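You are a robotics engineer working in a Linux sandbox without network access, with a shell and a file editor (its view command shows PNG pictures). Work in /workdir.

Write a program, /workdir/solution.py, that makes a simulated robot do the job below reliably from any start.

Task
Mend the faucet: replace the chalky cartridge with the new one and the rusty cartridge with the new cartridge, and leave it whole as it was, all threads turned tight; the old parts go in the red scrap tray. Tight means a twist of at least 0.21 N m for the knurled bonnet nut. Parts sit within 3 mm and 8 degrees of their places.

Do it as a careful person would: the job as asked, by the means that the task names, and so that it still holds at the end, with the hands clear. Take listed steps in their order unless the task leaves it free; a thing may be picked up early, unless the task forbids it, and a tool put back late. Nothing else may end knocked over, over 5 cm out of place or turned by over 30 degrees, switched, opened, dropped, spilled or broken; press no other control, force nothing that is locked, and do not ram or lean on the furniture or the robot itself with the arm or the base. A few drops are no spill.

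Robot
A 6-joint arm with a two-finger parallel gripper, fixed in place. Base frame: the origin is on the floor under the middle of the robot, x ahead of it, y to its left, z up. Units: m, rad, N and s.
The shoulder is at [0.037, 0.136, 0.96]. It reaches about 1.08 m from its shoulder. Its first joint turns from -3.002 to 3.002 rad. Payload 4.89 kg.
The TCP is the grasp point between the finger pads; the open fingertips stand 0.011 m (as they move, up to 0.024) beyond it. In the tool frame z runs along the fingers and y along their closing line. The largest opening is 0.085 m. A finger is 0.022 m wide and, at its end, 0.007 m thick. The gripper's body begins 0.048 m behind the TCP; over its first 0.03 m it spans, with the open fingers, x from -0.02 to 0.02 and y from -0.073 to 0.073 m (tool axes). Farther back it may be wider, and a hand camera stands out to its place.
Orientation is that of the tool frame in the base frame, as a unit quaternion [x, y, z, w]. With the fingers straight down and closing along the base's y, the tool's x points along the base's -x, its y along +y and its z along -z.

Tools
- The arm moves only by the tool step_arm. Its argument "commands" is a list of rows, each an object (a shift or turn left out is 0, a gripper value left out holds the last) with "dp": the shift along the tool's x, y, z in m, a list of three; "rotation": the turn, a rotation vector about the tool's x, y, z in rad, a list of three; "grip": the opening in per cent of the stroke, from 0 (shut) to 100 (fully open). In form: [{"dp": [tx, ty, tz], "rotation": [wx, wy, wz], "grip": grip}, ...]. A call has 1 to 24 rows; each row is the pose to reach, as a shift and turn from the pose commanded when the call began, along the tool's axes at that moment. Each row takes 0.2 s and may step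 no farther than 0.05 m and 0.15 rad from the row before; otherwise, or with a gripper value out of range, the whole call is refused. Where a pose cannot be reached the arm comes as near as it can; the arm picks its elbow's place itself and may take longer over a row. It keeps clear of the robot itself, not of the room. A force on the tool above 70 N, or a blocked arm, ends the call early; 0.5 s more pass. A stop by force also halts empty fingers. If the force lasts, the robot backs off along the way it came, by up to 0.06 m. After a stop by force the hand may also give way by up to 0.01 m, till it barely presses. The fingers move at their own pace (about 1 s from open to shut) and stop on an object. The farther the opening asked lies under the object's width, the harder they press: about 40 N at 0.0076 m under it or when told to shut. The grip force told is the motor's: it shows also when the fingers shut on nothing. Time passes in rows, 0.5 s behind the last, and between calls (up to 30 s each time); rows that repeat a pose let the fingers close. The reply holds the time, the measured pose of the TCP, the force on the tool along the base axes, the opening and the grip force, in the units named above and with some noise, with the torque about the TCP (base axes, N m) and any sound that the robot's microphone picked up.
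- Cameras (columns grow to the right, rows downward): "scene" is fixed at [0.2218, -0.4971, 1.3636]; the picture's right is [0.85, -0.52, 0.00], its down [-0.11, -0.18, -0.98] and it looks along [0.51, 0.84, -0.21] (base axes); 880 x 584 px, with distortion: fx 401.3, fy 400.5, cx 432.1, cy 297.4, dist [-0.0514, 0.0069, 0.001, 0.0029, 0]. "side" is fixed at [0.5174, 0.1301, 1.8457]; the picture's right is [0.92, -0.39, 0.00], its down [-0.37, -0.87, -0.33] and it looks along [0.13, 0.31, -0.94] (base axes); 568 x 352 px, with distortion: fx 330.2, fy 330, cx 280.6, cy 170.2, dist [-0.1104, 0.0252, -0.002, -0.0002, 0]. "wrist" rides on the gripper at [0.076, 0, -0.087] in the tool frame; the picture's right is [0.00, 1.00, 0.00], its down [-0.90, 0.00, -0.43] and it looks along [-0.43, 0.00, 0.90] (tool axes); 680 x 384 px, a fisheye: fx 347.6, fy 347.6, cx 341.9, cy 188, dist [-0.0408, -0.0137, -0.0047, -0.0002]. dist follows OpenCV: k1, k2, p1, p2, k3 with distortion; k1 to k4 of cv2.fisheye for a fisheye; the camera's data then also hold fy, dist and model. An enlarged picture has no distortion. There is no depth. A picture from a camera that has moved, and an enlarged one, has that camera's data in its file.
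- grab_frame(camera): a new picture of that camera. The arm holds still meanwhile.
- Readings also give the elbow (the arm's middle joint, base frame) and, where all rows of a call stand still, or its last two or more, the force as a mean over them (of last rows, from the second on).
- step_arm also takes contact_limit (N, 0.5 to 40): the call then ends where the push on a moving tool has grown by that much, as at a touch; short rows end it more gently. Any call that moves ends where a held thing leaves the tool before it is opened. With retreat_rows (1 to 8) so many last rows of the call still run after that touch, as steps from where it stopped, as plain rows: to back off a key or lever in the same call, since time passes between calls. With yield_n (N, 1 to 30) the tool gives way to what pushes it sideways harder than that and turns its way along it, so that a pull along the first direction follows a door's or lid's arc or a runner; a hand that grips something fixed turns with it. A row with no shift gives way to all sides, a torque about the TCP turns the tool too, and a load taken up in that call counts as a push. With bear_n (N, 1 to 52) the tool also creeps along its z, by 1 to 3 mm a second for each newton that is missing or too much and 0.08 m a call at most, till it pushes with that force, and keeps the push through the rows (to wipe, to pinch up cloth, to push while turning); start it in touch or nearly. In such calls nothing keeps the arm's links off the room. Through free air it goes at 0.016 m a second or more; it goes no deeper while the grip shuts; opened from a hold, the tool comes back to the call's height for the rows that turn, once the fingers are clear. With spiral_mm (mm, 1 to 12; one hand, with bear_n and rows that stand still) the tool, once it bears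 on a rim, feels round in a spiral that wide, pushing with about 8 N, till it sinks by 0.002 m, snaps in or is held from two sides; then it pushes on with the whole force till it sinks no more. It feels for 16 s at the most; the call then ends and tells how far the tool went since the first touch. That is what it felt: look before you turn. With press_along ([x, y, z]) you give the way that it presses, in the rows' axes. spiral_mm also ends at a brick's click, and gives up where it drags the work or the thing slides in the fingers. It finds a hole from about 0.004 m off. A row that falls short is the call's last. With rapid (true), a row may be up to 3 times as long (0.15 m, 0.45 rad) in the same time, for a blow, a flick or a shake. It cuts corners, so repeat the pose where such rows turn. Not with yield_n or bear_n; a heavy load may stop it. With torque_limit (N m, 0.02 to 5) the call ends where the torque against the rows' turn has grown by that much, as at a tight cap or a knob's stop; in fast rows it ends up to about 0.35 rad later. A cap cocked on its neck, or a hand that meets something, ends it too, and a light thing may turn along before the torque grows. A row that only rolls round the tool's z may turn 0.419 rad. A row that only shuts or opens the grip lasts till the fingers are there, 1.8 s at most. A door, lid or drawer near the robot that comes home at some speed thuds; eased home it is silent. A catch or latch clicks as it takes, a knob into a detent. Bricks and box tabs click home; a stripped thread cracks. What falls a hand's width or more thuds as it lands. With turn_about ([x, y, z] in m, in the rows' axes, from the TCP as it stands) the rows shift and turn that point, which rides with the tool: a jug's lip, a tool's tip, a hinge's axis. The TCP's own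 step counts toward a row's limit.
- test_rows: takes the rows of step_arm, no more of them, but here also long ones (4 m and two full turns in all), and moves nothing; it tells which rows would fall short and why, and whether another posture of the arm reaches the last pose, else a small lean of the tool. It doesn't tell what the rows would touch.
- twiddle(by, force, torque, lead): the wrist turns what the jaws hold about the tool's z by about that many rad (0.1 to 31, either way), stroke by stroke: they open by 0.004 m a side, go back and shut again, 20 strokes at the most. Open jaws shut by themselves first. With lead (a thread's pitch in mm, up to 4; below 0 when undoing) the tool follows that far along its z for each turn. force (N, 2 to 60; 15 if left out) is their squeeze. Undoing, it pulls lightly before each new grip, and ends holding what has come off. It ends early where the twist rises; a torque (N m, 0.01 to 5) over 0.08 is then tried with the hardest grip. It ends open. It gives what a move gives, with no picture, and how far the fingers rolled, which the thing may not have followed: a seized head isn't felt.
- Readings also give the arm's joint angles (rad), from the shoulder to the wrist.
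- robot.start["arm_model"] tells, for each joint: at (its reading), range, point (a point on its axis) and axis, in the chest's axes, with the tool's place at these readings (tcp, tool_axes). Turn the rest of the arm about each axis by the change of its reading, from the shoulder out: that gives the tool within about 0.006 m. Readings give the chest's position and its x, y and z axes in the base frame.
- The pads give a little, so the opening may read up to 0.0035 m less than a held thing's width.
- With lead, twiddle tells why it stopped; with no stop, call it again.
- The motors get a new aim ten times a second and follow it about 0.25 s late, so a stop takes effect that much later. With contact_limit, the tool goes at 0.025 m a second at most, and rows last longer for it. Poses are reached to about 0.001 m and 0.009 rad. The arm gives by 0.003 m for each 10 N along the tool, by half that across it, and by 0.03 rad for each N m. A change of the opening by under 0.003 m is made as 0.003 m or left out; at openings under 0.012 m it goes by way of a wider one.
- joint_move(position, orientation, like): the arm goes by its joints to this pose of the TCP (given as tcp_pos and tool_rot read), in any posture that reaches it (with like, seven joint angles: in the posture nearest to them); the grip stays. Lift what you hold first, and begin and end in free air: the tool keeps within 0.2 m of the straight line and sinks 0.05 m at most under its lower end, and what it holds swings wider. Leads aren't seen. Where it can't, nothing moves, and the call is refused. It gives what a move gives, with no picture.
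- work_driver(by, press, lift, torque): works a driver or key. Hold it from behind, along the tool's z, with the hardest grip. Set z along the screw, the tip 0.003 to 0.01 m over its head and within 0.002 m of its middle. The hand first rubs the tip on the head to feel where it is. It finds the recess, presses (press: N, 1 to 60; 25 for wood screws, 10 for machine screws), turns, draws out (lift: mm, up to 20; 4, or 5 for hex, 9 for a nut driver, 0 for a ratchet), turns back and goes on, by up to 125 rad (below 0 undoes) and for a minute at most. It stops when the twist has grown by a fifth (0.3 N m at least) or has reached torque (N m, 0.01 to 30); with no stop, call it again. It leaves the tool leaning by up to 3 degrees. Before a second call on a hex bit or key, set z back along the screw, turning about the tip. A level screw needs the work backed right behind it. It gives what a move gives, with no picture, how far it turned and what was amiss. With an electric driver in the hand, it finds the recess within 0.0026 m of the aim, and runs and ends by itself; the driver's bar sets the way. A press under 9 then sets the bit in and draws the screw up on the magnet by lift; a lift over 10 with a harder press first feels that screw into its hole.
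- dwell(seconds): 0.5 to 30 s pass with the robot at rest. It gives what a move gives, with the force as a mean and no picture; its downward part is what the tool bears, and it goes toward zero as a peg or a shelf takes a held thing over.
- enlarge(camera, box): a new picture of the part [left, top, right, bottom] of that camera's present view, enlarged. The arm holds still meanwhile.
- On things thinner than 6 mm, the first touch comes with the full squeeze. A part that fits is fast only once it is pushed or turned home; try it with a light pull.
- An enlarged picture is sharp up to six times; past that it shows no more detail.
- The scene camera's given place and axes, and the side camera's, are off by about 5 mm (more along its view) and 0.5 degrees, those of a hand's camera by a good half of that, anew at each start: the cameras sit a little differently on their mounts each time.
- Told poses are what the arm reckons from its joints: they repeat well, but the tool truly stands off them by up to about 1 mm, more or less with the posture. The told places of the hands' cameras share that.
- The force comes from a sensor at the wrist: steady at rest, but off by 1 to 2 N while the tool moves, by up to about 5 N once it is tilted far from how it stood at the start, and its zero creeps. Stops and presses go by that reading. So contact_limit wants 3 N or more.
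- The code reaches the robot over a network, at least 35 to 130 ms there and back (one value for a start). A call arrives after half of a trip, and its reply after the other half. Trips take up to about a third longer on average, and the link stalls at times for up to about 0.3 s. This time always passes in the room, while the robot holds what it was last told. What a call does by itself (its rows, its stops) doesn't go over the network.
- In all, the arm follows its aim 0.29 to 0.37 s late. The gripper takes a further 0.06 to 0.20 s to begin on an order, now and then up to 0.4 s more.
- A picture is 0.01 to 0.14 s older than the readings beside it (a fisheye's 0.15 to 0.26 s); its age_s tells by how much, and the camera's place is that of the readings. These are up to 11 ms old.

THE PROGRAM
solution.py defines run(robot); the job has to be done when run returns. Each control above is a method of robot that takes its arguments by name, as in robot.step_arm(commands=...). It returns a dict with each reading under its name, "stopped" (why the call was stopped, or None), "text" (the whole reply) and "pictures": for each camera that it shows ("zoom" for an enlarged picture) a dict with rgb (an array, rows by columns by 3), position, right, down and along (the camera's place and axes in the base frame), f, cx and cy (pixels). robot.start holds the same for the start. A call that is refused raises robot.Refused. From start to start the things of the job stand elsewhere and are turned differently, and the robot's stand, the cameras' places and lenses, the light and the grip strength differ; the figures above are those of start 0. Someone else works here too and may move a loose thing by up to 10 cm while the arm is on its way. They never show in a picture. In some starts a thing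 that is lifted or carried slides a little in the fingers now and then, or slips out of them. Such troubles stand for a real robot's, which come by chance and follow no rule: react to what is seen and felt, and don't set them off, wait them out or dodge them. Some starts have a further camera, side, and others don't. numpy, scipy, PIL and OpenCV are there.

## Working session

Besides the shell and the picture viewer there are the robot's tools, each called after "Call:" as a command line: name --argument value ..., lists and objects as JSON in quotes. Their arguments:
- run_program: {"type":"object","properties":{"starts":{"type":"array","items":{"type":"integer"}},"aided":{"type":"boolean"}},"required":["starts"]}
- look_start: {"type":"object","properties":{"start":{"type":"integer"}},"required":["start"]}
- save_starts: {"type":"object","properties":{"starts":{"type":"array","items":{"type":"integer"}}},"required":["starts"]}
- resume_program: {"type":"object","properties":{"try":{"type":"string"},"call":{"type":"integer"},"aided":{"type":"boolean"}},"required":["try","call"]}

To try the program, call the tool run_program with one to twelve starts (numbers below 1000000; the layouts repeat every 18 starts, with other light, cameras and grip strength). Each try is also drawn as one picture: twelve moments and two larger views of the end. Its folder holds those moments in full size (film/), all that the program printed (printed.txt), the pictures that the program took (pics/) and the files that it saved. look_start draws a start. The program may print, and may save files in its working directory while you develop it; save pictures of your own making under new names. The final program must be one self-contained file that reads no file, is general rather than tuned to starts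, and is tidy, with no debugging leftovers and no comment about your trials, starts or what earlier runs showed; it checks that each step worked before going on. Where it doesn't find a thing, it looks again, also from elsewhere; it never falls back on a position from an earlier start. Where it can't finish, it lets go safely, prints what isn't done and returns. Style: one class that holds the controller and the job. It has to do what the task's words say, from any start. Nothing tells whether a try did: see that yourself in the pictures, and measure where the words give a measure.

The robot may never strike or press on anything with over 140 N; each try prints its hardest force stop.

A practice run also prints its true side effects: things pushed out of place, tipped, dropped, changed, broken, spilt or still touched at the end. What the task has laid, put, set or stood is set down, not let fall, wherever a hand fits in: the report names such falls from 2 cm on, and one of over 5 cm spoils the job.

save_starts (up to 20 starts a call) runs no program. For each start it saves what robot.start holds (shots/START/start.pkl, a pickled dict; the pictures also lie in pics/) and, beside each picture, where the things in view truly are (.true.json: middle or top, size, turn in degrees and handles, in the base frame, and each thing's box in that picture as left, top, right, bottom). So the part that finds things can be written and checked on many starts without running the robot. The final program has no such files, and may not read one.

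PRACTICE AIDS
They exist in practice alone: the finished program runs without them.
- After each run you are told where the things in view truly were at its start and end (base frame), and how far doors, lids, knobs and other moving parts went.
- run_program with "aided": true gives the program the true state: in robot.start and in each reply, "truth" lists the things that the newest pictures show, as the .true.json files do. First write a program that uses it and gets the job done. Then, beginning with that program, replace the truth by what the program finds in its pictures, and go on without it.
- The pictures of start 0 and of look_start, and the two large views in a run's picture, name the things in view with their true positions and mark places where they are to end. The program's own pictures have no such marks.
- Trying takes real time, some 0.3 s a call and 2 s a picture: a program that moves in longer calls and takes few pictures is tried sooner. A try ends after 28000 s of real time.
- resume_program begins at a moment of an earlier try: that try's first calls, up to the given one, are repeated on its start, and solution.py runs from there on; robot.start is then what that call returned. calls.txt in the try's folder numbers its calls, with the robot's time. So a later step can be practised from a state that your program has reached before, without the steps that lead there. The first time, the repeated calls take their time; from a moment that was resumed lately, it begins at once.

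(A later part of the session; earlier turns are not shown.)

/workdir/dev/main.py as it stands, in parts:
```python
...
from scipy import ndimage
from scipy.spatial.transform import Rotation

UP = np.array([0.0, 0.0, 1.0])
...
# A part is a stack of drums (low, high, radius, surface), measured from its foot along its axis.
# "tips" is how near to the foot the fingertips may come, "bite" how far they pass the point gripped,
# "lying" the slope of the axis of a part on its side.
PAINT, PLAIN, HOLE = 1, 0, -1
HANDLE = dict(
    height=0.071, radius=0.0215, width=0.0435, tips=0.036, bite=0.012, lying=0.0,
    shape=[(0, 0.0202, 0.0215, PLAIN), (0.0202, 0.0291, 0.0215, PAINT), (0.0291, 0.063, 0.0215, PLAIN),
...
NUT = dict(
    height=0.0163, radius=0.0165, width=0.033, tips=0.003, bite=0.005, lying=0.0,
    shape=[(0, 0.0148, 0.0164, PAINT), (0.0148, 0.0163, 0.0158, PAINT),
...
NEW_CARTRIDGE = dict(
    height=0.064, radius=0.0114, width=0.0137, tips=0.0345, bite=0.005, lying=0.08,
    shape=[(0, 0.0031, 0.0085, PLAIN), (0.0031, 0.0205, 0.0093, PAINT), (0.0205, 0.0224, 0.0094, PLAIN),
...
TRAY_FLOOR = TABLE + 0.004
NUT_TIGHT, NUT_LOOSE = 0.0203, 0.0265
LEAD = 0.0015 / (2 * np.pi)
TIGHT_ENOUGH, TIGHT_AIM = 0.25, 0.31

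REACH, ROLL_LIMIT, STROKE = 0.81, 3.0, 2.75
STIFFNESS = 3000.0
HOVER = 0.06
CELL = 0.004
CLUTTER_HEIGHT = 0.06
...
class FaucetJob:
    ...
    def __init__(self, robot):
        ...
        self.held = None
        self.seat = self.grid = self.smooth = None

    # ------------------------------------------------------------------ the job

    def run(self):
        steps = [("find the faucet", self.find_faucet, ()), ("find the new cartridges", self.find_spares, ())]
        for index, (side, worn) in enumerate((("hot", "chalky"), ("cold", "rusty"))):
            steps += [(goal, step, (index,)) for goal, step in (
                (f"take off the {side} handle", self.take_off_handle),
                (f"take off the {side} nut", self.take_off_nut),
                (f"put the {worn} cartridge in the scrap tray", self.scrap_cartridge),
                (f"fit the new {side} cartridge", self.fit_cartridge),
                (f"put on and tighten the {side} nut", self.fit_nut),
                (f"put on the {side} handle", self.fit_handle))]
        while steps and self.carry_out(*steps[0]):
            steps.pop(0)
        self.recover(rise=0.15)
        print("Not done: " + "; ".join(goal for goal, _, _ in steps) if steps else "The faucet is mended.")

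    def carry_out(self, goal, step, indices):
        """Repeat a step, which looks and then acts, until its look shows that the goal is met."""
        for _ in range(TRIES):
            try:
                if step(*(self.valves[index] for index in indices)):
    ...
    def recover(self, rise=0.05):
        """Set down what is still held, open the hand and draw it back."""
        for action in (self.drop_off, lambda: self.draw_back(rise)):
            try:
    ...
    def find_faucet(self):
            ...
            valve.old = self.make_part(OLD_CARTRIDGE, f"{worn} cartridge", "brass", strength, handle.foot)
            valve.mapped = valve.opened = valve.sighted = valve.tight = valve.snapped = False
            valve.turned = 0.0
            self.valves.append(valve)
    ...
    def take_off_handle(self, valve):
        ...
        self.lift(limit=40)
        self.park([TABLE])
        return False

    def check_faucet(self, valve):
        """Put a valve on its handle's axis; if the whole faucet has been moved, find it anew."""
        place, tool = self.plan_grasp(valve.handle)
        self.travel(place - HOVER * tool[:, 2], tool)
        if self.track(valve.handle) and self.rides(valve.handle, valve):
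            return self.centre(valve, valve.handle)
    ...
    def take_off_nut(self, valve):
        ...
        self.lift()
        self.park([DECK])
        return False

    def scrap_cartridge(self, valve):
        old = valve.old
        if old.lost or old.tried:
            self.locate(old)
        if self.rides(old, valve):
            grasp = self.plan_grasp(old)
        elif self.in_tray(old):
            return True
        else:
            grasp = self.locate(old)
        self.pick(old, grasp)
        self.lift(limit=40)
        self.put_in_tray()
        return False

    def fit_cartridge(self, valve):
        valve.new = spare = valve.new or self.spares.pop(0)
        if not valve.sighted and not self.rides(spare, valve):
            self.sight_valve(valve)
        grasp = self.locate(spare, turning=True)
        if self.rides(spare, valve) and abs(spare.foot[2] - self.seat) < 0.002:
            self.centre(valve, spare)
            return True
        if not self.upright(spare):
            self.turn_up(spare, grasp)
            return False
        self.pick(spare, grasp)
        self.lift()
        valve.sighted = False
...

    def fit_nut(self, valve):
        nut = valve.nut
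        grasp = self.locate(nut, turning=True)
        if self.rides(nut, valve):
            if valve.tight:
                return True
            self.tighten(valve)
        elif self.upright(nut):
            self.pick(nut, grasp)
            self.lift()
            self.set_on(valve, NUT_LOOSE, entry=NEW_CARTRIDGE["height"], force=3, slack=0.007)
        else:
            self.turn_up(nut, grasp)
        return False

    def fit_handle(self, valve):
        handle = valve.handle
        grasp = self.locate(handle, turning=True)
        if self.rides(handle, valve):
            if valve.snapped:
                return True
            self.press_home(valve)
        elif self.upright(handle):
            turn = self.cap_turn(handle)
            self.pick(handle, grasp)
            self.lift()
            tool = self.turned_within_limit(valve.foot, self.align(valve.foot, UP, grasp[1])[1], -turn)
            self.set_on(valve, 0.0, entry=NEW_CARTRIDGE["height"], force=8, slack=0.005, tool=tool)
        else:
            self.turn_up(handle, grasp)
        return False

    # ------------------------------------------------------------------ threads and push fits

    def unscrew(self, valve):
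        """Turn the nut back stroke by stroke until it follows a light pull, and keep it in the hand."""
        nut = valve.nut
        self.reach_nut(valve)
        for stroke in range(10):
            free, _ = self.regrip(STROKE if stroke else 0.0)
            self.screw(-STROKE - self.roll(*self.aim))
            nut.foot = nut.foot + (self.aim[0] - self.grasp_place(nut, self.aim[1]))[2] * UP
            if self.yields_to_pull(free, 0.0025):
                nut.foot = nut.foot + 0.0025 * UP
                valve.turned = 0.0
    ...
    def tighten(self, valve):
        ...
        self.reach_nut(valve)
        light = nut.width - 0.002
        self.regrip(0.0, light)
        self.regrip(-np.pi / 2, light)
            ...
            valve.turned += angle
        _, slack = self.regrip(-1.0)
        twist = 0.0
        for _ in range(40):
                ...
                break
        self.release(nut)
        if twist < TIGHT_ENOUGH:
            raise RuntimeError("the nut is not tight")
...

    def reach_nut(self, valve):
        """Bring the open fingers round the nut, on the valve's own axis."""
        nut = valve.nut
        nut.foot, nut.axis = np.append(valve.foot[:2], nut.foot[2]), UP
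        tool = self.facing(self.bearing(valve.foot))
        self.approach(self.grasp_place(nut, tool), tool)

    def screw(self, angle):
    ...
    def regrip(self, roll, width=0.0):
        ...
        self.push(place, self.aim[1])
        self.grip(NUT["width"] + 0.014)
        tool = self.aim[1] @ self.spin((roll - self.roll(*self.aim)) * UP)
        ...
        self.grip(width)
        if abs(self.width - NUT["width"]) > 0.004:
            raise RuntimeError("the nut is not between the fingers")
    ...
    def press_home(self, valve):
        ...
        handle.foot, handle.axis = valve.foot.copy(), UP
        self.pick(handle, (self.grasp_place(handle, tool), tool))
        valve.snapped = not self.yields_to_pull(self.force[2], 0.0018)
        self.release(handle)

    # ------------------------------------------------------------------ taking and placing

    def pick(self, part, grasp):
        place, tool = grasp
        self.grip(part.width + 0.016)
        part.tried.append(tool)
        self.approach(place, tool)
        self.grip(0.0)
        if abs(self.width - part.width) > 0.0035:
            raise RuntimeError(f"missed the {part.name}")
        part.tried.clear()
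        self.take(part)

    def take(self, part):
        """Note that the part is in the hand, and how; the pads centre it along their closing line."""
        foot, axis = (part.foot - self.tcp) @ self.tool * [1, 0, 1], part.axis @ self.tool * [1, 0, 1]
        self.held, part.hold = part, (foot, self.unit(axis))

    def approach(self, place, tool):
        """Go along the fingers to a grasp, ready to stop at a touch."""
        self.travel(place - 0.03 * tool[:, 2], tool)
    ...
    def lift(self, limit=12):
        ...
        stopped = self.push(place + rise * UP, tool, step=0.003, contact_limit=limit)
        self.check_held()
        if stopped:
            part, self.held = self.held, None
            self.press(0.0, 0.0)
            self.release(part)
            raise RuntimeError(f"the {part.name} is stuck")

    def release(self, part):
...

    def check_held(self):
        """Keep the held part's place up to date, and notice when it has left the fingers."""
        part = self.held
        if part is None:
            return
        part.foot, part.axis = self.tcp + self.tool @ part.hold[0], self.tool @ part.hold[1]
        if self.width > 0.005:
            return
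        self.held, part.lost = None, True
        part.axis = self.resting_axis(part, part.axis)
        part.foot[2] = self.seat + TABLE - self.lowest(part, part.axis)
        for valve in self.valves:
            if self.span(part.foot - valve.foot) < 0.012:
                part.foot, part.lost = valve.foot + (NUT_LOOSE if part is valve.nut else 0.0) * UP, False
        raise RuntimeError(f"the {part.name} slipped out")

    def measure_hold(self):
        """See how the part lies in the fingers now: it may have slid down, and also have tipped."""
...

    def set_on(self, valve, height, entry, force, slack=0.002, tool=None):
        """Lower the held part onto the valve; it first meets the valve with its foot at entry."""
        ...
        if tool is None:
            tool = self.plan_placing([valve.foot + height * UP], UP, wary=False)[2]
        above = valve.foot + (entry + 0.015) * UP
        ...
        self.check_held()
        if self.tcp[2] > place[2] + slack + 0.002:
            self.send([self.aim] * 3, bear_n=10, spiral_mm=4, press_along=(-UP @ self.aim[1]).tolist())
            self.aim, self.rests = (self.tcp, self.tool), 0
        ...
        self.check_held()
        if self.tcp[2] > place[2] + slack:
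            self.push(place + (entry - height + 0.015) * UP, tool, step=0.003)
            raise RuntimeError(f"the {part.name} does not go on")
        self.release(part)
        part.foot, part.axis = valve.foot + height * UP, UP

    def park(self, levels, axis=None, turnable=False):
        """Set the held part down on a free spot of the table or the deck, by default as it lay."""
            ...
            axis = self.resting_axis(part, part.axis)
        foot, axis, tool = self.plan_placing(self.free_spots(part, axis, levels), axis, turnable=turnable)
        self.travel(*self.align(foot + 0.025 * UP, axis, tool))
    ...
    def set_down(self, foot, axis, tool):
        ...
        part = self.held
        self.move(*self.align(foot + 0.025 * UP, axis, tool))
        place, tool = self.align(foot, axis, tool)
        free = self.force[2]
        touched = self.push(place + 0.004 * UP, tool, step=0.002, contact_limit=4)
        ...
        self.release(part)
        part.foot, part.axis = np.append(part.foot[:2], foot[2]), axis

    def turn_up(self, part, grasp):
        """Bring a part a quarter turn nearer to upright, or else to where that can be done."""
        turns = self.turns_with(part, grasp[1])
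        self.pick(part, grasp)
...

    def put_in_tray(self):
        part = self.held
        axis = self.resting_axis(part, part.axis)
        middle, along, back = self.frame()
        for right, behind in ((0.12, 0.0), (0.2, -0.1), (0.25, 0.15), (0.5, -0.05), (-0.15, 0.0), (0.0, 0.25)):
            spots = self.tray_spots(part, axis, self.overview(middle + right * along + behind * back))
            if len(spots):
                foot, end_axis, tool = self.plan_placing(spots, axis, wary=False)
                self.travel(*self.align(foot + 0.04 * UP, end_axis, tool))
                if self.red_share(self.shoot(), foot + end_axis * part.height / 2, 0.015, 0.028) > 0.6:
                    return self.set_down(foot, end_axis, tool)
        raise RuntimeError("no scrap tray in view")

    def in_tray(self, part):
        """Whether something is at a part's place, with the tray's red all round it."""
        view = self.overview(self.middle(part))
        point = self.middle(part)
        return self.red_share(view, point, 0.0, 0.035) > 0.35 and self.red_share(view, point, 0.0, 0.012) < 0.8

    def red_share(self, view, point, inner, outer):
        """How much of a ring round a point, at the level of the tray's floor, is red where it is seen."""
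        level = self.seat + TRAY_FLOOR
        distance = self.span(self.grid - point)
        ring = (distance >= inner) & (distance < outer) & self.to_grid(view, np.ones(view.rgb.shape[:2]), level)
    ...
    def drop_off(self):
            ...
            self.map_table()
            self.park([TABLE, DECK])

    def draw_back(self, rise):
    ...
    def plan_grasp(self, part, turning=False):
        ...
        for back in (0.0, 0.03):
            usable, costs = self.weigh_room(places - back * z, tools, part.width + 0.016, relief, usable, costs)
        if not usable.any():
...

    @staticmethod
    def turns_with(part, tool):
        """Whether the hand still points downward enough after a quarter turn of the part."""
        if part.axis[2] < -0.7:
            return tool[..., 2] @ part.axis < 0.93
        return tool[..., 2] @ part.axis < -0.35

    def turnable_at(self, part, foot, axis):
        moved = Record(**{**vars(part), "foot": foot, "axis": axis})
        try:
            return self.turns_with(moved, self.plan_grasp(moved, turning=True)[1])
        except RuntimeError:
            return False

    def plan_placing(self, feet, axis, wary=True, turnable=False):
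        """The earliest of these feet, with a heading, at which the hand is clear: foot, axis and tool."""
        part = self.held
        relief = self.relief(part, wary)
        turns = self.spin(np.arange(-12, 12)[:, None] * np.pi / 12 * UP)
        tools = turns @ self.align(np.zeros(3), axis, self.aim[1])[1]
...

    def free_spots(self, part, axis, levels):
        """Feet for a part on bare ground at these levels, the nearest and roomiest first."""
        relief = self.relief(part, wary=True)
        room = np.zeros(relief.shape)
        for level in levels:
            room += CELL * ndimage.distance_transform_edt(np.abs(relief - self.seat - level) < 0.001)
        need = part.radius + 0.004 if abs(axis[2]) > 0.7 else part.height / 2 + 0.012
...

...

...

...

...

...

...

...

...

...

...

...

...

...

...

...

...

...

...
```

```bash
cd /workdir/dev; cp main.py main_v1.py; python3 - <<'E'
from ed import Ed
e=Ed()
e.rep('''from scipy.spatial.transform import Rotation
''','''from scipy.interpolate import interp1d
from scipy.spatial.transform import Rotation, Slerp
''')
e.rep('''# "tips" is how near to the foot the fingertips may come, "bite" how far they pass the point gripped,
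# "lying" the slope of the axis of a part on its side.
''','''# Each of its "grips" tells how near to the foot the fingertips may come and how wide it is there; the first
# is the one for fitting it, with the hand leaning by "lean" at most. "bite" is how far the fingertips pass
# the point gripped, "lying" the slope of the axis of a part on its side.
''')
e.rep("height=0.071, radius=0.0215, width=0.0435, tips=0.036, bite=0.012, lying=0.0,","height=0.071, radius=0.0215, grips=[(0.036, 0.0435), (0.003, 0.043)], lean=0.15, bite=0.012, lying=0.0,")
e.rep("height=0.0163, radius=0.0165, width=0.033, tips=0.003, bite=0.005, lying=0.0,","height=0.0163, radius=0.0165, grips=[(0.003, 0.033)], lean=0.3, bite=0.005, lying=0.0,")
e.rep("height=0.064, radius=0.0114, width=0.0137, tips=0.0345, bite=0.005, lying=0.08,","height=0.064, radius=0.0114, grips=[(0.0345, 0.0137), (0.004, 0.0186)], lean=0.55, bite=0.005, lying=0.08,")
e.rep("NUT_TIGHT, NUT_LOOSE = 0.0203, 0.0265\n","NUT_TIGHT, NUT_LOOSE, NUT_WIDTH = 0.0203, 0.0265, 0.033\n")
e.rep("HOVER = 0.06\n","WIDE, PLAY = 0.085, 0.016\nHOVER = 0.06\n")
e.rep("        self.seat = self.grid = self.smooth = None\n","        self.seat = self.grid = self.smooth = self.tray = None\n")
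e.method('run','''
    def run(self):
        steps = [("find the faucet", self.find_faucet, ()), ("find the new cartridges", self.find_spares, ())]
        sides = list(enumerate((("hot", "chalky"), ("cold", "rusty"))))
        for index, (side, worn) in sides:
            steps += [(goal, step, (index,)) for goal, step in (
                (f"take off the {side} handle", self.take_off_handle),
                (f"take off the {side} nut", self.take_off_nut),
                (f"put the {worn} cartridge in the scrap tray", self.scrap_cartridge),
                (f"fit the new {side} cartridge", self.fit_cartridge),
                (f"put on and tighten the {side} nut", self.fit_nut),
                (f"put on the {side} handle", self.fit_handle))]
        steps += [(f"make sure that the {worn} cartridge is in the tray", self.scrap_cartridge, (index,))
                  for index, (_, worn) in sides]
        while steps and self.carry_out(*steps[0]):
            steps.pop(0)
        self.recover(rise=0.15)
        print("Not done: " + "; ".join(goal for goal, _, _ in steps) if steps else "The faucet is mended.")
''')
e.rep('''            valve.mapped = valve.opened = valve.sighted = valve.tight = valve.snapped = False
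''','''            handle.valve = valve.nut.valve = valve.old.valve = valve
            valve.mapped = valve.opened = valve.sighted = valve.tight = valve.snapped = valve.scrapped = False
''')
e.rep('''        place, tool = self.plan_grasp(valve.handle)
        self.travel(place - HOVER * tool[:, 2], tool)
''','''        self.hover(valve.handle, self.plan_grasp(valve.handle))
''')
e.method('scrap_cartridge','''
    def scrap_cartridge(self, valve):
        old = valve.old
        if valve.scrapped and self.in_tray(old):
            return True
        self.find_tray()
        if self.rides(old, valve) and not (old.lost or old.tried):
            grasp = self.plan_grasp(old)
        else:
            grasp = self.locate(old)
            if (valve.scrapped or len(old.tried) > 2) and self.in_tray(old):
                return True
        self.pick(old, grasp)
        valve.scrapped = False
        self.lift(limit=40)
        self.put_in_tray()
        valve.scrapped = True
        return False
''')
e.method('fit_cartridge','''
    def fit_cartridge(self, valve):
        valve.new = spare = valve.new or self.spares.pop(0)
        spare.valve = valve
        if self.rides(spare, valve) and self.sight_valve(valve, spare):
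            return True
        if not (valve.sighted or self.rides(spare, valve) or self.sight_valve(valve, valve)):
            raise RuntimeError(f"cannot make out the {valve.name}")
        if self.fetch(spare, self.locate(spare, fitting=True)):
            valve.sighted = False
            self.set_on(valve, 0.0, entry=VALVE["height"], force=10)
        return False
''')
e.method('fit_nut','''
    def fit_nut(self, valve):
        nut = valve.nut
        grasp = self.locate(nut, fitting=True)
        if not self.rides(nut, valve):
            if self.fetch(nut, grasp):
                self.set_on(valve, NUT_LOOSE, entry=NEW_CARTRIDGE["height"], force=3)
        elif valve.tight:
            return True
        else:
            self.tighten(valve)
        return False
''')
e.method('fit_handle','''
    def fit_handle(self, valve):
        handle = valve.handle
        self.locate(handle, fitting=True)
        handle.twist = self.cap_turn(handle) if self.upright(handle) else 0.0
        if self.rides(handle, valve) and abs(handle.twist) < 0.11 and handle.foot[2] < self.seat + 0.009:
            if valve.snapped:
                return True
            self.press_home(valve)
            return False
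        valve.snapped = False
        grasp = self.plan_grasp(handle, fitting=True)
        if self.fetch(handle, grasp):
            tool = self.spin(-handle.twist * UP) @ self.align(valve.foot, UP, grasp.tool)[1]
            self.set_on(valve, 0.0, entry=NEW_CARTRIDGE["height"], force=8, tool=tool)
        return False

    def fetch(self, part, grasp):
        """Take up a part for fitting; one that lies badly is only put down better, and the answer is False."""
        self.pick(part, grasp)
        self.lift(limit=40)
        if grasp.useful and self.upright(part):
            return True
        if grasp.useful:
            self.park(self.next_axis(part, self.tool))
        else:
            self.park()
        return False
''')
e.rep("        self.park([TABLE])\n        return False\n\n    def check_faucet","        self.park(levels=[TABLE])\n        return False\n\n    def check_faucet")
e.rep("        self.park([DECK])\n","        self.park()\n")
e.rep('''            nut.foot = nut.foot + (self.aim[0] - self.grasp_place(nut, self.aim[1]))[2] * UP
''','''            nut.foot = nut.foot + (self.aim[0] - self.grasp_place(nut, self.aim[1], *nut.grips[0]))[2] * UP
''')
e.rep("        light = nut.width - 0.002\n","        light = NUT_WIDTH - 0.002\n")
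e.rep('''        _, slack = self.regrip(-1.0)
''','''        if valve.turned * LEAD < 0.4 * (NUT_LOOSE - NUT_TIGHT):
            self.release()
            self.unscrew(valve)
            raise RuntimeError("the nut went on askew")
        _, slack = self.regrip(-1.0)
''')
e.rep("        self.release(nut)\n","        self.release()\n")
e.method('reach_nut','''
    def reach_nut(self, valve):
        """Bring the open fingers round the nut, on the valve's own axis."""
        nut = valve.nut
        nut.foot, nut.axis = np.append(valve.foot[:2], nut.foot[2]), UP
        self.approach(self.plain_grasp(nut))
''')
e.rep('self.grip(NUT["width"] + 0.014)','self.grip(NUT_WIDTH + 0.014)')
e.rep('abs(self.width - NUT["width"])','abs(self.width - NUT_WIDTH)')
e.rep('''        self.pick(handle, (self.grasp_place(handle, tool), tool))
''','''        self.pick(handle, self.plain_grasp(handle))
''')
e.rep("        self.release(handle)\n","        self.release()\n")
e.method('pick','''
    def pick(self, part, grasp):
        part.tried.append(grasp)
        self.approach(grasp)
        self.grip(0.0)
        if abs(self.width - grasp.width) > 0.004:
            raise RuntimeError(f"missed the {part.name}")
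        part.tried.clear()
        self.take(part)
''')
e.method('take','''
    def take(self, part):
        """Note that the part is in the hand, and how; the pads centre it and square it to themselves."""
        middle, axis = (self.middle(part) - self.tcp) @ self.tool * [1, 0, 1], part.axis @ self.tool
        axis = self.unit(axis * ([0, 1, 0] if abs(axis[1]) > 0.7 else [1, 0, 1]))
        self.held, part.hold = part, (middle - axis * part.height / 2, axis)
''')
e.method('approach','''
    def approach(self, grasp):
        """Go along the open fingers to a grasp, ready to stop at a touch."""
        self.grip(grasp.width + PLAY)
        self.travel(grasp.place - 0.03 * grasp.tool[:, 2], grasp.tool)
        if self.push(grasp.place, grasp.tool, step=0.005, contact_limit=6):
            raise RuntimeError("the fingers met something")
        self.settle(grasp.place, grasp.tool)
''')
e.rep('''            self.press(0.0, 0.0)
            self.release(part)
''','''            self.press(0.0, 0.0)
            self.release()
''')
e.method('release','''
    def release(self, rise=0.045):
        """Open the fingers and draw them up."""
        self.held = None
        self.grip(self.width + PLAY)
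        place, tool = self.aim
        if place[2] < self.lens.tcp[2]:
            self.move(self.within_reach(place + rise * UP, tool[:, 2]), tool)
''')
e.method('check_held','''
    def check_held(self):
        """Keep the held part's place up to date, and notice when it has left the fingers."""
        part = self.held
        if part is None:
            return
        part.foot, part.axis = self.tcp + self.tool @ part.hold[0], self.tool @ part.hold[1]
        if self.width > 0.005:
            return
        self.held = None
        part.lost = self.span(part.foot - part.valve.foot) > 0.09
        if part.lost:
            self.lay(part, self.middle(part), self.resting_axis(part, part.axis), TABLE)
        else:
            self.lay(part, part.valve.foot, UP, NUT_LOOSE if part is part.valve.nut else 0.0)
        raise RuntimeError(f"the {part.name} slipped out")
''')
e.rep('''    def set_on(self, valve, height, entry, force, slack=0.002, tool=None):''','''    def set_on(self, valve, height, entry, force, tool=None):''')
e.rep("        if self.tcp[2] > place[2] + slack + 0.002:\n","        if self.tcp[2] > place[2] + 0.009:\n")
e.rep("        if self.tcp[2] > place[2] + slack:\n","        if self.tcp[2] > place[2] + 0.007:\n")
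e.rep('''        self.release(part)
        part.foot, part.axis = valve.foot + height * UP, UP
''','''        part.foot, part.axis = valve.foot + height * UP, UP
        self.release()
''')
e.rep("tool = self.plan_placing([valve.foot + height * UP], UP, wary=False)[2]","tool = self.plan_placing((valve.foot + height * UP)[None], UP, wary=False)[2]")
e.method('park','''
    def park(self, axis=None, levels=(TABLE, DECK)):
        """Set the held part down on a free spot, by default as it lay; what could roll is kept off the deck."""
        part = self.held
        if axis is None:
            axis = self.resting_axis(part, part.axis)
        feet = self.free_spots(part, axis, levels if abs(axis[2]) > 0.7 else [TABLE])
        foot, axis, tool = self.plan_placing(feet, axis, handy=True)
        self.travel(*self.align(foot + 0.04 * UP, axis, tool))
        self.set_down(foot, axis, tool)
''')
e.rep('''        self.move(*self.align(foot + 0.025 * UP, axis, tool))
        place, tool = self.align(foot, axis, tool)
''','''        place, tool = self.align(foot, axis, tool)
''')
e.rep('''        self.release(part)
        part.foot, part.axis = np.append(part.foot[:2], foot[2]), axis
''','''        part.foot, part.axis = np.append(part.foot[:2], foot[2]), axis
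        self.release()
''')
e.method('turn_up','')
e.method('put_in_tray','''
    def put_in_tray(self):
        part = self.held
        axis = self.resting_axis(part, part.axis)
        for _ in range(3):
            foot, end_axis, tool = self.plan_placing(self.tray_spots(part, axis), axis, wary=False)
            self.travel(*self.align(foot + 0.04 * UP, end_axis, tool))
            if self.red_share(self.shoot(), foot + end_axis * part.height / 2, 0.015, 0.028) > 0.6:
                return self.set_down(foot, end_axis, tool)
            self.find_tray()
        raise RuntimeError("the scrap tray is not where it was seen")

    def find_tray(self):
        """Map how much free red floor there is round each cell."""
        middle, along, back = self.frame()
        for right, behind in ((0.2, -0.03), (0.3, -0.1), (0.25, 0.15), (0.5, -0.05), (-0.15, 0.0), (0.0, 0.25)):
            view = self.overview(middle + right * along + behind * back)
            red = self.to_grid(view, self.tone(view, "red") > TRAY_RED, self.seat + TRAY_FLOOR)
            self.tray = CELL * ndimage.distance_transform_edt(ndimage.binary_closing(red))
            if self.tray.max() > 0.03:
                return
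        raise RuntimeError("no scrap tray in view")
''')
e.rep("            self.park([TABLE, DECK])\n","            self.park()\n")
e.method('draw_back','''
    def let_go(self, rise):
        """Open the hand and draw it up; what it still holds is first lowered till it touches."""
        if self.held is not None:
            self.push(self.aim[0] - 0.3 * UP, self.aim[1], step=0.003, contact_limit=4)
            self.held.lost = True
        self.release(rise)
''')
e.rep("lambda: self.draw_back(rise)","lambda: self.let_go(rise)")
e.method('plan_grasp','''
    def plan_grasp(self, part, fitting=False):
        """The best clear grasp; for fitting, if there is one, a useful one: to fit the part or turn it up."""
        relief, clutter = self.relief(part), self.relief(part, wary=True)
        lying = abs(part.axis[2]) < 0.7
        first = np.arctan2(part.axis[1], part.axis[0]) if lying else self.bearing(part.foot)
        leans, headings = np.meshgrid([1e-4, 0.13, 0.26, 0.39, 0.5, 0.65, 0.8, 1.0], np.arange(24) * np.pi / 12)
        z = np.sin(leans.reshape(-1, 1)) * self.flat(first + headings.ravel()) - np.cos(leans.reshape(-1, 1)) * UP
        options = [(np.cross(z, part.axis), z, grip) for grip in part.grips[:2 if lying else 1]]
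        if lying:
            options.append((part.axis + 0 * z, self.square(z, part.axis), (None, part.height)))
        grasps = []
        for rank, (y, z, (tips, width)) in enumerate(options):
            y, z = self.unit(np.vstack([y, -y])), np.vstack([z, z])
            tools = np.stack([np.cross(y, z), y, z], -1)
            places = self.grasp_place(part, tools, tips, width)
            leans = np.arccos(np.minimum(-z[:, 2], 1))
            useful = leans < part.lean if self.upright(part) else self.turns_with(part, places, tools)
            rolls = self.roll(places, tools), self.roll(places, self.spin(-part.twist * UP) @ tools)
            costs = 0.5 * np.abs(y[:, 2]) + 0.015 * (rolls[0] ** 2 + rolls[1] ** 2) + 0.2 * rank
            if fitting and not self.upright(part):
                costs += np.where(useful, 0.5 * np.abs(0.75 - leans), 1.5 + leans)
            else:
                costs += leans + 1.0 * (fitting & ~useful)
            for tried in part.tried:
                costs += 0.5 * (np.abs(y @ tried.tool[:, 1]) > 0.9) * (z @ tried.tool[:, 2] > 0.95) * (tried.width == width)
            costs += 0.3 * (self.gap(self.hand_points(places, tools, width + PLAY), clutter) < 0)
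            costs[~(self.reaches(places - HOVER * z, tools) & self.reaches(places + 0.015 * UP, tools))] = np.inf
            for back in (0.0, 0.03, HOVER):
                costs += self.crowding(places - back * z, tools, width + PLAY, relief)
            best = costs.argmin()
            grasps.append(Record(place=places[best], tool=tools[best], width=width, useful=useful[best], cost=costs[best]))
        grasp = min(grasps, key=lambda grasp: grasp.cost)
        if grasp.cost == np.inf:
            raise RuntimeError(f"no way to grasp the {part.name}")
        return grasp

    def plain_grasp(self, part):
        """The grasp from straight above, for a part on a valve."""
        tool = self.facing(self.bearing(part.foot))
        return Record(place=self.grasp_place(part, tool, *part.grips[0]), tool=tool, width=part.grips[0][1])
''')
e.method('grasp_place','''
    def grasp_place(self, part, tool, tips, width):
        """Where the TCP is for a grip across a part, or without tips for one from end to end."""
        z = tool[..., 2]
        along = np.abs(z @ part.axis)[..., None]
        if tips is None:
            height = part.height / 2
        else:
            height = tips + part.bite * along + 0.011 * np.sqrt(np.maximum(1 - along ** 2, 0))
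        if part.axis[2] < -0.7:
            height = part.height - height
        return part.foot + height * part.axis + (part.bite - self.tip_reach(width)) * z
''')
e.method('turns_with','''
    def next_axis(self, part, tool):
        """The axis of a part a quarter turn nearer to upright, when it is turned about the closing line."""
        if part.axis[2] > -0.7:
            return UP + 0 * tool[..., 2]
        return self.unit(tool[..., 2] * [-1, -1, 0])

    def turns_with(self, part, places, tools):
        """Whether the hand stays clear of level ground when it has given a part that quarter turn."""
        axes = self.next_axis(part, tools)
        turns = self.swing(part.axis, axes)
        places = (turns @ (places - part.foot)[..., None])[..., 0] + part.foot * [1, 1, 0]
        tools = turns @ tools
        lowest = self.hand_points(places, tools, 2 * part.radius + PLAY)[..., 2].min(1)
        return (lowest > self.lowest(part, axes[0]) + 0.0015) & (tools[:, 2, 2] < -0.45)
''')
e.method('turnable_at','''
    def handy_at(self, part, foot, axis):
        """Whether a part put there could be taken up usefully again."""
        try:
            return self.plan_grasp(Record(**{**vars(part), "foot": foot, "axis": axis}), fitting=True).useful
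        except RuntimeError:
            return False
''')
e.method('plan_placing','''
    def plan_placing(self, feet, axis, wary=True, handy=False):
        """The earliest of these feet, with a heading, at which the hand is clear: foot, axis and tool."""
        part = self.held
        tool = self.align(np.zeros(3), axis, self.aim[1])[1]
        tool = self.swing(self.square(tool[:, 2], axis), self.square(-UP, axis)) @ tool
        relief = self.relief(part, wary)
        choices = []
        for turn in self.spin(np.arange(-12, 12)[:, None] * np.pi / 12 * UP) if len(feet) else ():
            turned_feet = feet + (axis - turn @ axis) * part.height / 2
            places, tools = turned_feet - turn @ tool @ part.hold[0], np.tile(turn @ tool, (len(feet), 1, 1))
            costs = 0.1 * np.abs(self.roll(places, tools) - self.roll(*self.aim)) + 0.004 * np.arange(len(feet))
            costs[~self.reaches(places + 0.04 * UP, tools)] = np.inf
            costs += self.crowding(places, tools, self.width + PLAY, relief)
            if costs.min() < np.inf:
                choices.append((costs.min(), (turned_feet[costs.argmin()], turn @ axis, tools[0])))
        choices = [choice for _, choice in sorted(choices, key=lambda entry: entry[0])]
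        if not choices:
            raise RuntimeError(f"no room to put the {part.name}")
        return next((choice for choice in choices if handy and self.handy_at(part, *choice[:2])), choices[0])
''')
e.method('weigh_room','''
    def crowding(self, places, tools, width, relief):
        """The price of each pose: endless where the hand touches something, and some where it comes near."""
        points = self.hand_points(places, tools, width)
        cramped = self.gap(points, ndimage.maximum_filter(relief, 7)) < 0.001
        return np.where(self.gap(points, relief) > 0.001, 0.3 * cramped, np.inf)
''')
e.method('free_spots','''
    def free_spots(self, part, axis, levels):
        """Feet for a part on bare ground at these levels; near, roomy and far from the front edge come first."""
        middle, _, back = self.frame()
        relief = self.relief(part, wary=True)
        room = sum(CELL * ndimage.distance_transform_edt(np.abs(relief - self.seat - level) < 0.001) for level in levels)
        need = part.radius + 0.004 if abs(axis[2]) > 0.7 else part.height / 2 + 0.012
        costs = (self.span(self.grid - part.foot) - 2.0 * np.minimum(room, need + 0.03)
                 - np.minimum((self.grid - middle) @ back, 0.12) - 3.0 * (relief - self.seat))
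        return self.rank_spots(part, axis, relief, np.where(room >= need, costs, np.inf))
''')
e.method('tray_spots','''
    def tray_spots(self, part, axis):
        """Feet for a part on the floor of the tray, the roomiest first."""
        costs = 0.3 * self.span(self.grid - self.shoulder) - np.minimum(self.tray, 0.046)
        ground = np.full(costs.shape, self.seat + TRAY_FLOOR)
        return self.rank_spots(part, axis, ground, np.where(self.tray > 0.75 * self.tray.max(), costs, np.inf))
''')
e.method('rank_spots','''
    def rank_spots(self, part, axis, ground, costs):
        cells = (costs < np.inf) & (self.span(self.grid - self.shoulder) < 0.92)
        if cells.sum() > 600:
            cells[1::2] = cells[:, 1::2] = False
        points = np.dstack([self.grid[..., :2], ground])[cells][np.argsort(costs[cells])][:900:3]
        return points - axis * [1, 1, 0] * part.height / 2 - self.lowest(part, axis) * UP
''')
e.rep("            if part is not without and part is not self.held:\n","            if not (part.lost or part is without or part is self.held):\n")
e.rep("inner, tip = width / 2, self.tip_reach(width - 0.016)","inner, tip = min(width, WIDE) / 2, self.tip_reach(width - PLAY)")
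e.method('load','''
    def load(self):
        """Points that outline the held part, in the tool's axes."""
        part = self.held
        foot, axis = part.hold
        ring = self.spin(np.outer(np.arange(8) * np.pi / 4, axis)) @ self.square(np.ones(3), axis) * part.radius
        return np.vstack([foot + height * axis + share * ring
                          for height in np.linspace(0, part.height, 4) for share in (0.3, 1.0)])
''')
e.method('travel','''
    def travel(self, place, tool):
        """Go over everything in the way. A load stays low, and goes round the back of the spout."""
        middle, along, back = self.frame()
        stops = [self.aim, (place, tool)]
        if self.held is not None and (self.aim[0] - middle) @ along * ((place - middle) @ along) < -0.004:
            halfway, leaning = (poses[25] for poses in self.arc(*stops))
            stops.insert(1, (self.within_reach(np.append((middle + 0.12 * back)[:2], halfway[2]), leaning[:, 2]), leaning))
        places, tools = map(np.vstack, zip(*map(self.arc, stops, stops[1:])))
        points = self.hand_points(places, tools, self.width)
        if self.held is None:
            floor = np.full(len(places), places[:, 2].max())
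        else:
            floor = places[:, 2]
            points = np.hstack([points, places[:, None] + self.load() @ np.swapaxes(tools, 1, 2)])
        needed = places[:, 2] - self.gap(points, self.relief(wary=self.span(place - self.aim[0]) > 0.03)) + 0.014
        distances = self.span(places[:, None] - places)
        heights = np.maximum(floor, (needed - np.maximum(distances - 0.02, 0)).max(1))
        if self.held is None:
            heights[:] = heights.max()
        path = self.within_reach(np.column_stack([places[:, :2], heights]), tools[..., 2], 0.003)
        step = 0.035 if self.held is None else 0.02
        self.follow(self.glide(self.aim, (path[0], tools[0]), step, 0.135) + self.pace(path, tools, step, 0.135)
                    + self.glide((path[-1], tools[-1]), (place, tool), step, 0.135))
''')
e.method('glide','''
    def glide(self, start, end, step, turn):
        return self.pace(*self.arc(start, end), step, turn)

    def arc(self, start, end):
        """Fifty poses from start to end, curving round the robot and rolling the way that the wrist can."""
        shares = np.linspace(0, 1, 50)
        sweep = self.bearing(end[0]) - self.bearing(start[0])
        ends = np.array([[start[0] - self.shoulder, start[1][:, 2]], [end[0] - self.shoulder, end[1][:, 2]]])
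        ends[1] = ends[1] @ self.spin(sweep * UP)
        unswept = ends[0] + shares[:, None, None] * (ends[1] - ends[0])
        offsets, z = np.moveaxis(unswept @ self.spin(-sweep * shares[:, None] * UP), 1, 0)
        places, z = self.shoulder + offsets, self.unit(z)
        places[:-1] = self.within_reach(places, z, 0.003)[:-1]
        zero = self.posture(places, z).zero
        roll = np.interp(shares, (0, 1), (self.roll(*start), self.roll(*end)))[:, None]
        x = zero * np.cos(roll) + np.cross(z, zero) * np.sin(roll)
        return places, np.stack([x, np.cross(z, x), z], -1)

    @staticmethod
    def pace(places, tools, step, turn):
        """Rows along a path, none of which shifts or turns by more than given."""
        turns = Rotation.from_matrix(tools)
        rows = np.maximum(np.linalg.norm(np.diff(places, axis=0), axis=1) / step,
                          (turns[:-1].inv() * turns[1:]).magnitude() / turn)
        rows = np.append(0, np.cumsum(rows + 1e-6))
        marks = np.linspace(0, rows[-1], int(rows[-1]) + 2)[1:]
        return list(zip(interp1d(rows, places, axis=0)(marks), Slerp(rows, turns)(marks).as_matrix()))
''')
e.method('turned_within_limit','')
e.rep("REACH, ROLL_LIMIT, STROKE = 0.81, 3.0, 2.75","REACH, STROKE = 0.81, 2.75")
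e.method('grip','''
    def grip(self, width):
        width = min(width, WIDE)
        for _ in range(3):
            self.read(self.robot.step_arm(commands=[{"grip": 100 * width / WIDE}] * 2))
            if self.width > width - 0.004:
                return
        raise RuntimeError("the fingers do not open")
''')
e.rep("0.024 - 0.013 * (max(width, 0.0) / 0.085) ** 2.7","0.024 - 0.013 * (max(width, 0.0) / WIDE) ** 2.7")
e.rep("        self.grip(0.085)\n        self.mount","        self.grip(WIDE)\n        self.mount")
e.rep("            self.grip(0.085)\n        view","            self.grip(WIDE)\n        view")
e.method('locate','''
    def locate(self, part, fitting=False):
        """Find a part, last from just before its grasp, and tell that grasp."""
        sightings = 0
        for _ in range(6):
            if part.lost:
                self.search(part)
            part.lost = True
            grasp = self.plan_grasp(part, fitting)
            part.lost = False
            there = np.linalg.norm(grasp.place - HOVER * grasp.tool[:, 2] - self.tcp) < 0.012
            if sightings > 1 or sightings and there and np.trace(grasp.tool.T @ self.tool) > 2.9:
                return grasp
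            self.hover(part, grasp)
            part.lost = not self.track(part)
            sightings = 0 if part.lost else sightings + 1
        raise RuntimeError(f"cannot make out the {part.name}")

    def hover(self, part, grasp):
        """Go to just before a grasp, with the fingers out of the camera's way if there is room."""
        place = grasp.place - HOVER * grasp.tool[:, 2]
        roomy = self.crowding(place[None], grasp.tool[None], WIDE, self.relief(part))[0] == 0
        self.grip(WIDE if roomy else grasp.width + PLAY)
        self.travel(place, grasp.tool)
''')
e.method('track','''
    def track(self, part):
        """Correct a part's pose from a near view, if it can on the same ground; tell whether it is there."""
        views = [self.shoot(self.middle(part), 0.5 * part.height + 0.02)]
        fits = [self.fit(part, views, part.foot + rise * UP, part.axis, tilt=tilt, reach=0.006)
                for rise, tilt in ((0.0, self.tilts(part.axis)), (0.01, SPACE))]
        for fit, doubt in zip(fits, (0.2, 0.25)):
            fit.merit *= 1 - doubt
        return self.adopt(part, fits + [self.fit(part, views, part.foot, part.axis, PLANE, UP[None], reach=0.006)])
''')
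e.rep("best = max(fits, key=lambda fit: fit.quality, default=None)\n        if best is None or best.quality < GOOD_FIT:","best = max((fit for fit in fits if fit.quality > GOOD_FIT), key=lambda fit: fit.merit, default=None)\n        if best is None:")
e.method('sight_valve','''
    def sight(self, point, radius):
        """Two near views of a point, from either side."""
        views = []
        relief = self.relief(wary=True)
        for turn in (-1.1, 1.1):
            tool = self.facing(self.bearing(point) + turn, 0.15)
            places = self.within_reach(point - np.arange(0.09, 0.3, 0.02)[:, None] * tool[:, 2], tool[:, 2])
            tools = self.swing(tool[:, 2], self.unit(self.unit(point - places) + tool[:, 2])) @ tool
            near = np.argmax((self.gap(self.hand_points(places, tools, WIDE), relief) > 0.015) & self.reaches(places, tools))
            self.grip(WIDE)
            self.travel(places[near], tools[near])
            views.append(self.shoot(point, radius))
        return views

    def sight_valve(self, valve, part):
        """Centre a valve on itself or on its cartridge; tell whether that was seen, and at its right height."""
        views = self.sight(valve.foot + 0.7 * part.height * UP, 0.035)
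        fit = self.fit(part, views, valve.foot, UP, shift=PLANE if part is valve else SPACE)
        if fit.quality < 0.4 or abs(fit.foot[2] - self.seat) > 0.004:
            return False
        self.centre(valve, fit)
        valve.sighted = True
        return True
''')
e.rep("other is not part and other.colour == part.colour]","other is not part and other.shape is part.shape]")
e.method('confirm','''
    def confirm(self, part, fits):
        """Look at a find from near; the views together settle its height and which end is which."""
        views = self.sight(fits[0].middle, 0.5 * part.height + 0.025)
        return self.adopt(part, [self.fit(part, views + fit.views, fit.foot, fit.axis, tilt=tilt, reach=0.008)
                                 for fit in fits for tilt in [self.tilts(fit.axis)]])
'''.replace("tilt=tilt, reach=0.008)\n                                 for fit in fits for tilt in [self.tilts(fit.axis)]])","tilt=self.tilts(fit.axis),\n                                          reach=0.008) for fit in fits])"))
e.rep("tilt=self.tilts(axis), alone=True)","tilt=self.tilts(axis))")
e.method('cap_turn','''
    def cap_turn(self, handle):
        """By how much a handle is turned from the way it first stood on the faucet, if its word can be read."""
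        match, turn = max((cv2.matchTemplate(self.lettering(handle, turn, 50), handle.word, cv2.TM_CCOEFF_NORMED).max(), turn)
                          for turn in np.radians(np.arange(-180, 180, 2)))
        return turn if match > 0.6 else 0.0
''')
e.method('behind_fingers','''
    @staticmethod
    def behind_box(eye, points, corners):
        ends = (np.array(corners)[:, None] - eye) / (points - eye + 1e-12)
        return ends.min(0).max(1) < np.minimum(ends.max(0).min(1), 1.0)

    def behind_fingers(self, view, points):
        eye, points = ((places - view.tcp) @ view.tool for places in (self.camera(view)[0], points))
        inner, tip = view.width / 2 - 0.0007, self.tip_reach(view.width) + 0.002
        boxes = np.array([[[-0.0125, inner, -0.02], [0.0125, inner + 0.016, tip]],
                          [[-0.021, inner, -0.08], [0.021, inner + 0.04, tip - 0.04]]])
        return np.any([self.behind_box(eye, points, box * [1, side, 1]) for box in boxes for side in (1, -1)], axis=0)

    def behind_deck(self, view, points):
        middle, along, back = self.frame()
        eye, points = ((places - middle) @ np.column_stack([along, back, UP]) for places in (self.camera(view)[0], points))
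        half = np.array(DECK_HALF_SIZE)
        return self.behind_box(eye, points, [[*-half, TABLE], [*half, DECK - 0.01]])
''')
e.rep('''    def outline(self, view, part, foot, axis, alone):
        """Points, pixels and outward normals of the visible border of a part's colour."""''','''    def outline(self, view, part, foot, axis):
        """Points, pixels and outward normals of the border of a part's colour, and which of them are in sight."""''')
e.rep('''        keep = (ahead != behind) & ~self.behind_fingers(view, points)
        for other in () if alone or part is self.held else self.parts:
            if other is not part and self.span(other.foot - foot) < 0.06:
                keep &= self.trace(other, other.foot, other.axis, eye, points - eye)[1] > 0.999
        return points[keep], pixels[keep], normals[keep]
''','''        points, pixels, normals = (values[ahead != behind] for values in (points, pixels, normals))
        seen = ~self.behind_fingers(view, points)
        if self.valves:
            seen &= ~self.behind_deck(view, points)
        for other in self.parts:
            if not (other is part or other.lost) and self.span(other.foot - foot) < 0.06:
                seen &= self.trace(other, other.foot, other.axis, eye, points - eye)[1] > 0.999
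        return points, pixels, normals, seen
''')
e.rep('''    def edges(self, view, part, foot, axis, reach, alone):
        """For each outline point: the way across the edge, how far the picture's edge lies off, its weight."""
        points, pixels, normals = self.outline(view, part, foot, axis, alone)
''','''    def edges(self, view, part, foot, axis, reach):
        """Outline points in sight, the way across the edge, how far off it lies, its weight; and their full count."""
        points, pixels, normals, seen = self.outline(view, part, foot, axis)
''')
e.rep("        seen = np.isfinite(inner + outer).all(1)\n","        seen &= np.isfinite(inner + outer).all(1)\n")
e.rep("steps[best] + finer * reach / 20, weights\n","steps[best] + finer * reach / 20, weights, len(seen)\n")
e.rep("reach=0.005, calibrate=False, alone=False):\n        \"\"\"Draw a part's outline onto the colour edges; the quality is the share of it that then lies on one.\"\"\"","reach=0.005, calibrate=False):\n        \"\"\"Draw a part's outline onto the colour edges.\n\n        The quality is the share of the outline that then lies on an edge; the merit also grows with its length.\n        \"\"\"")
e.rep("            rows, offsets, weights = [], [], []\n","            rows, offsets, weights, count = [], [], [], 0\n")
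e.rep("points, across, offset, weight = self.edges(view, part, foot, axis, reach, alone)\n","points, across, offset, weight, length = self.edges(view, part, foot, axis, reach)\n                count += length\n")
e.rep("views=views, quality=0.0)","views=views, quality=0.0, merit=0.0)")
e.rep('''        quality = np.mean(weights * (np.abs(offsets - rows @ step) < 0.0004))
        return Record(foot=foot, axis=axis, middle=middle, views=views, quality=quality)
''','''        hits = np.sum(weights * (np.abs(offsets - rows @ step) < 0.0004))
        return Record(foot=foot, axis=axis, middle=middle, views=views,
                      quality=hits / max(len(rows), 0.5 * count), merit=hits - 0.3 * len(rows))
''')
e.rep("                      lost=False, tried=[])","                      lost=False, tried=[], twist=0.0)")
e.rep('''    def rides(self, part, valve):''','''    def lay(self, part, point, axis, level):
        """Take a part to rest at this level with its middle over a point."""
        part.axis = axis
        part.foot = np.append((point - axis * part.height / 2)[:2], self.seat + level - self.lowest(part, axis))

    def rides(self, part, valve):''')
e.method('swing','''
    @classmethod
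    def swing(cls, start, end):
        """The least rotation from one direction to another."""
        normal = np.cross(start, end)
        return cls.spin(cls.unit(normal) * np.arctan2(np.linalg.norm(normal, axis=-1), (start * end).sum(-1))[..., None])

    @classmethod
    def square(cls, direction, axis):
        """The direction nearest to the given one that is square to an axis."""
        return cls.unit(direction - (direction @ axis)[..., None] * axis)
''')
e.save()
E
grep -n "\.width\b" main.py | grep -v "self.width\|grasp.width\|view.width\|tried.width"; grep -n "turning\|\.tips\|alone" main.py; python3 -m pyflakes main.py 2>/dev/null | head
```

```text
319:            raise RuntimeError("turning the nut was stopped")
```

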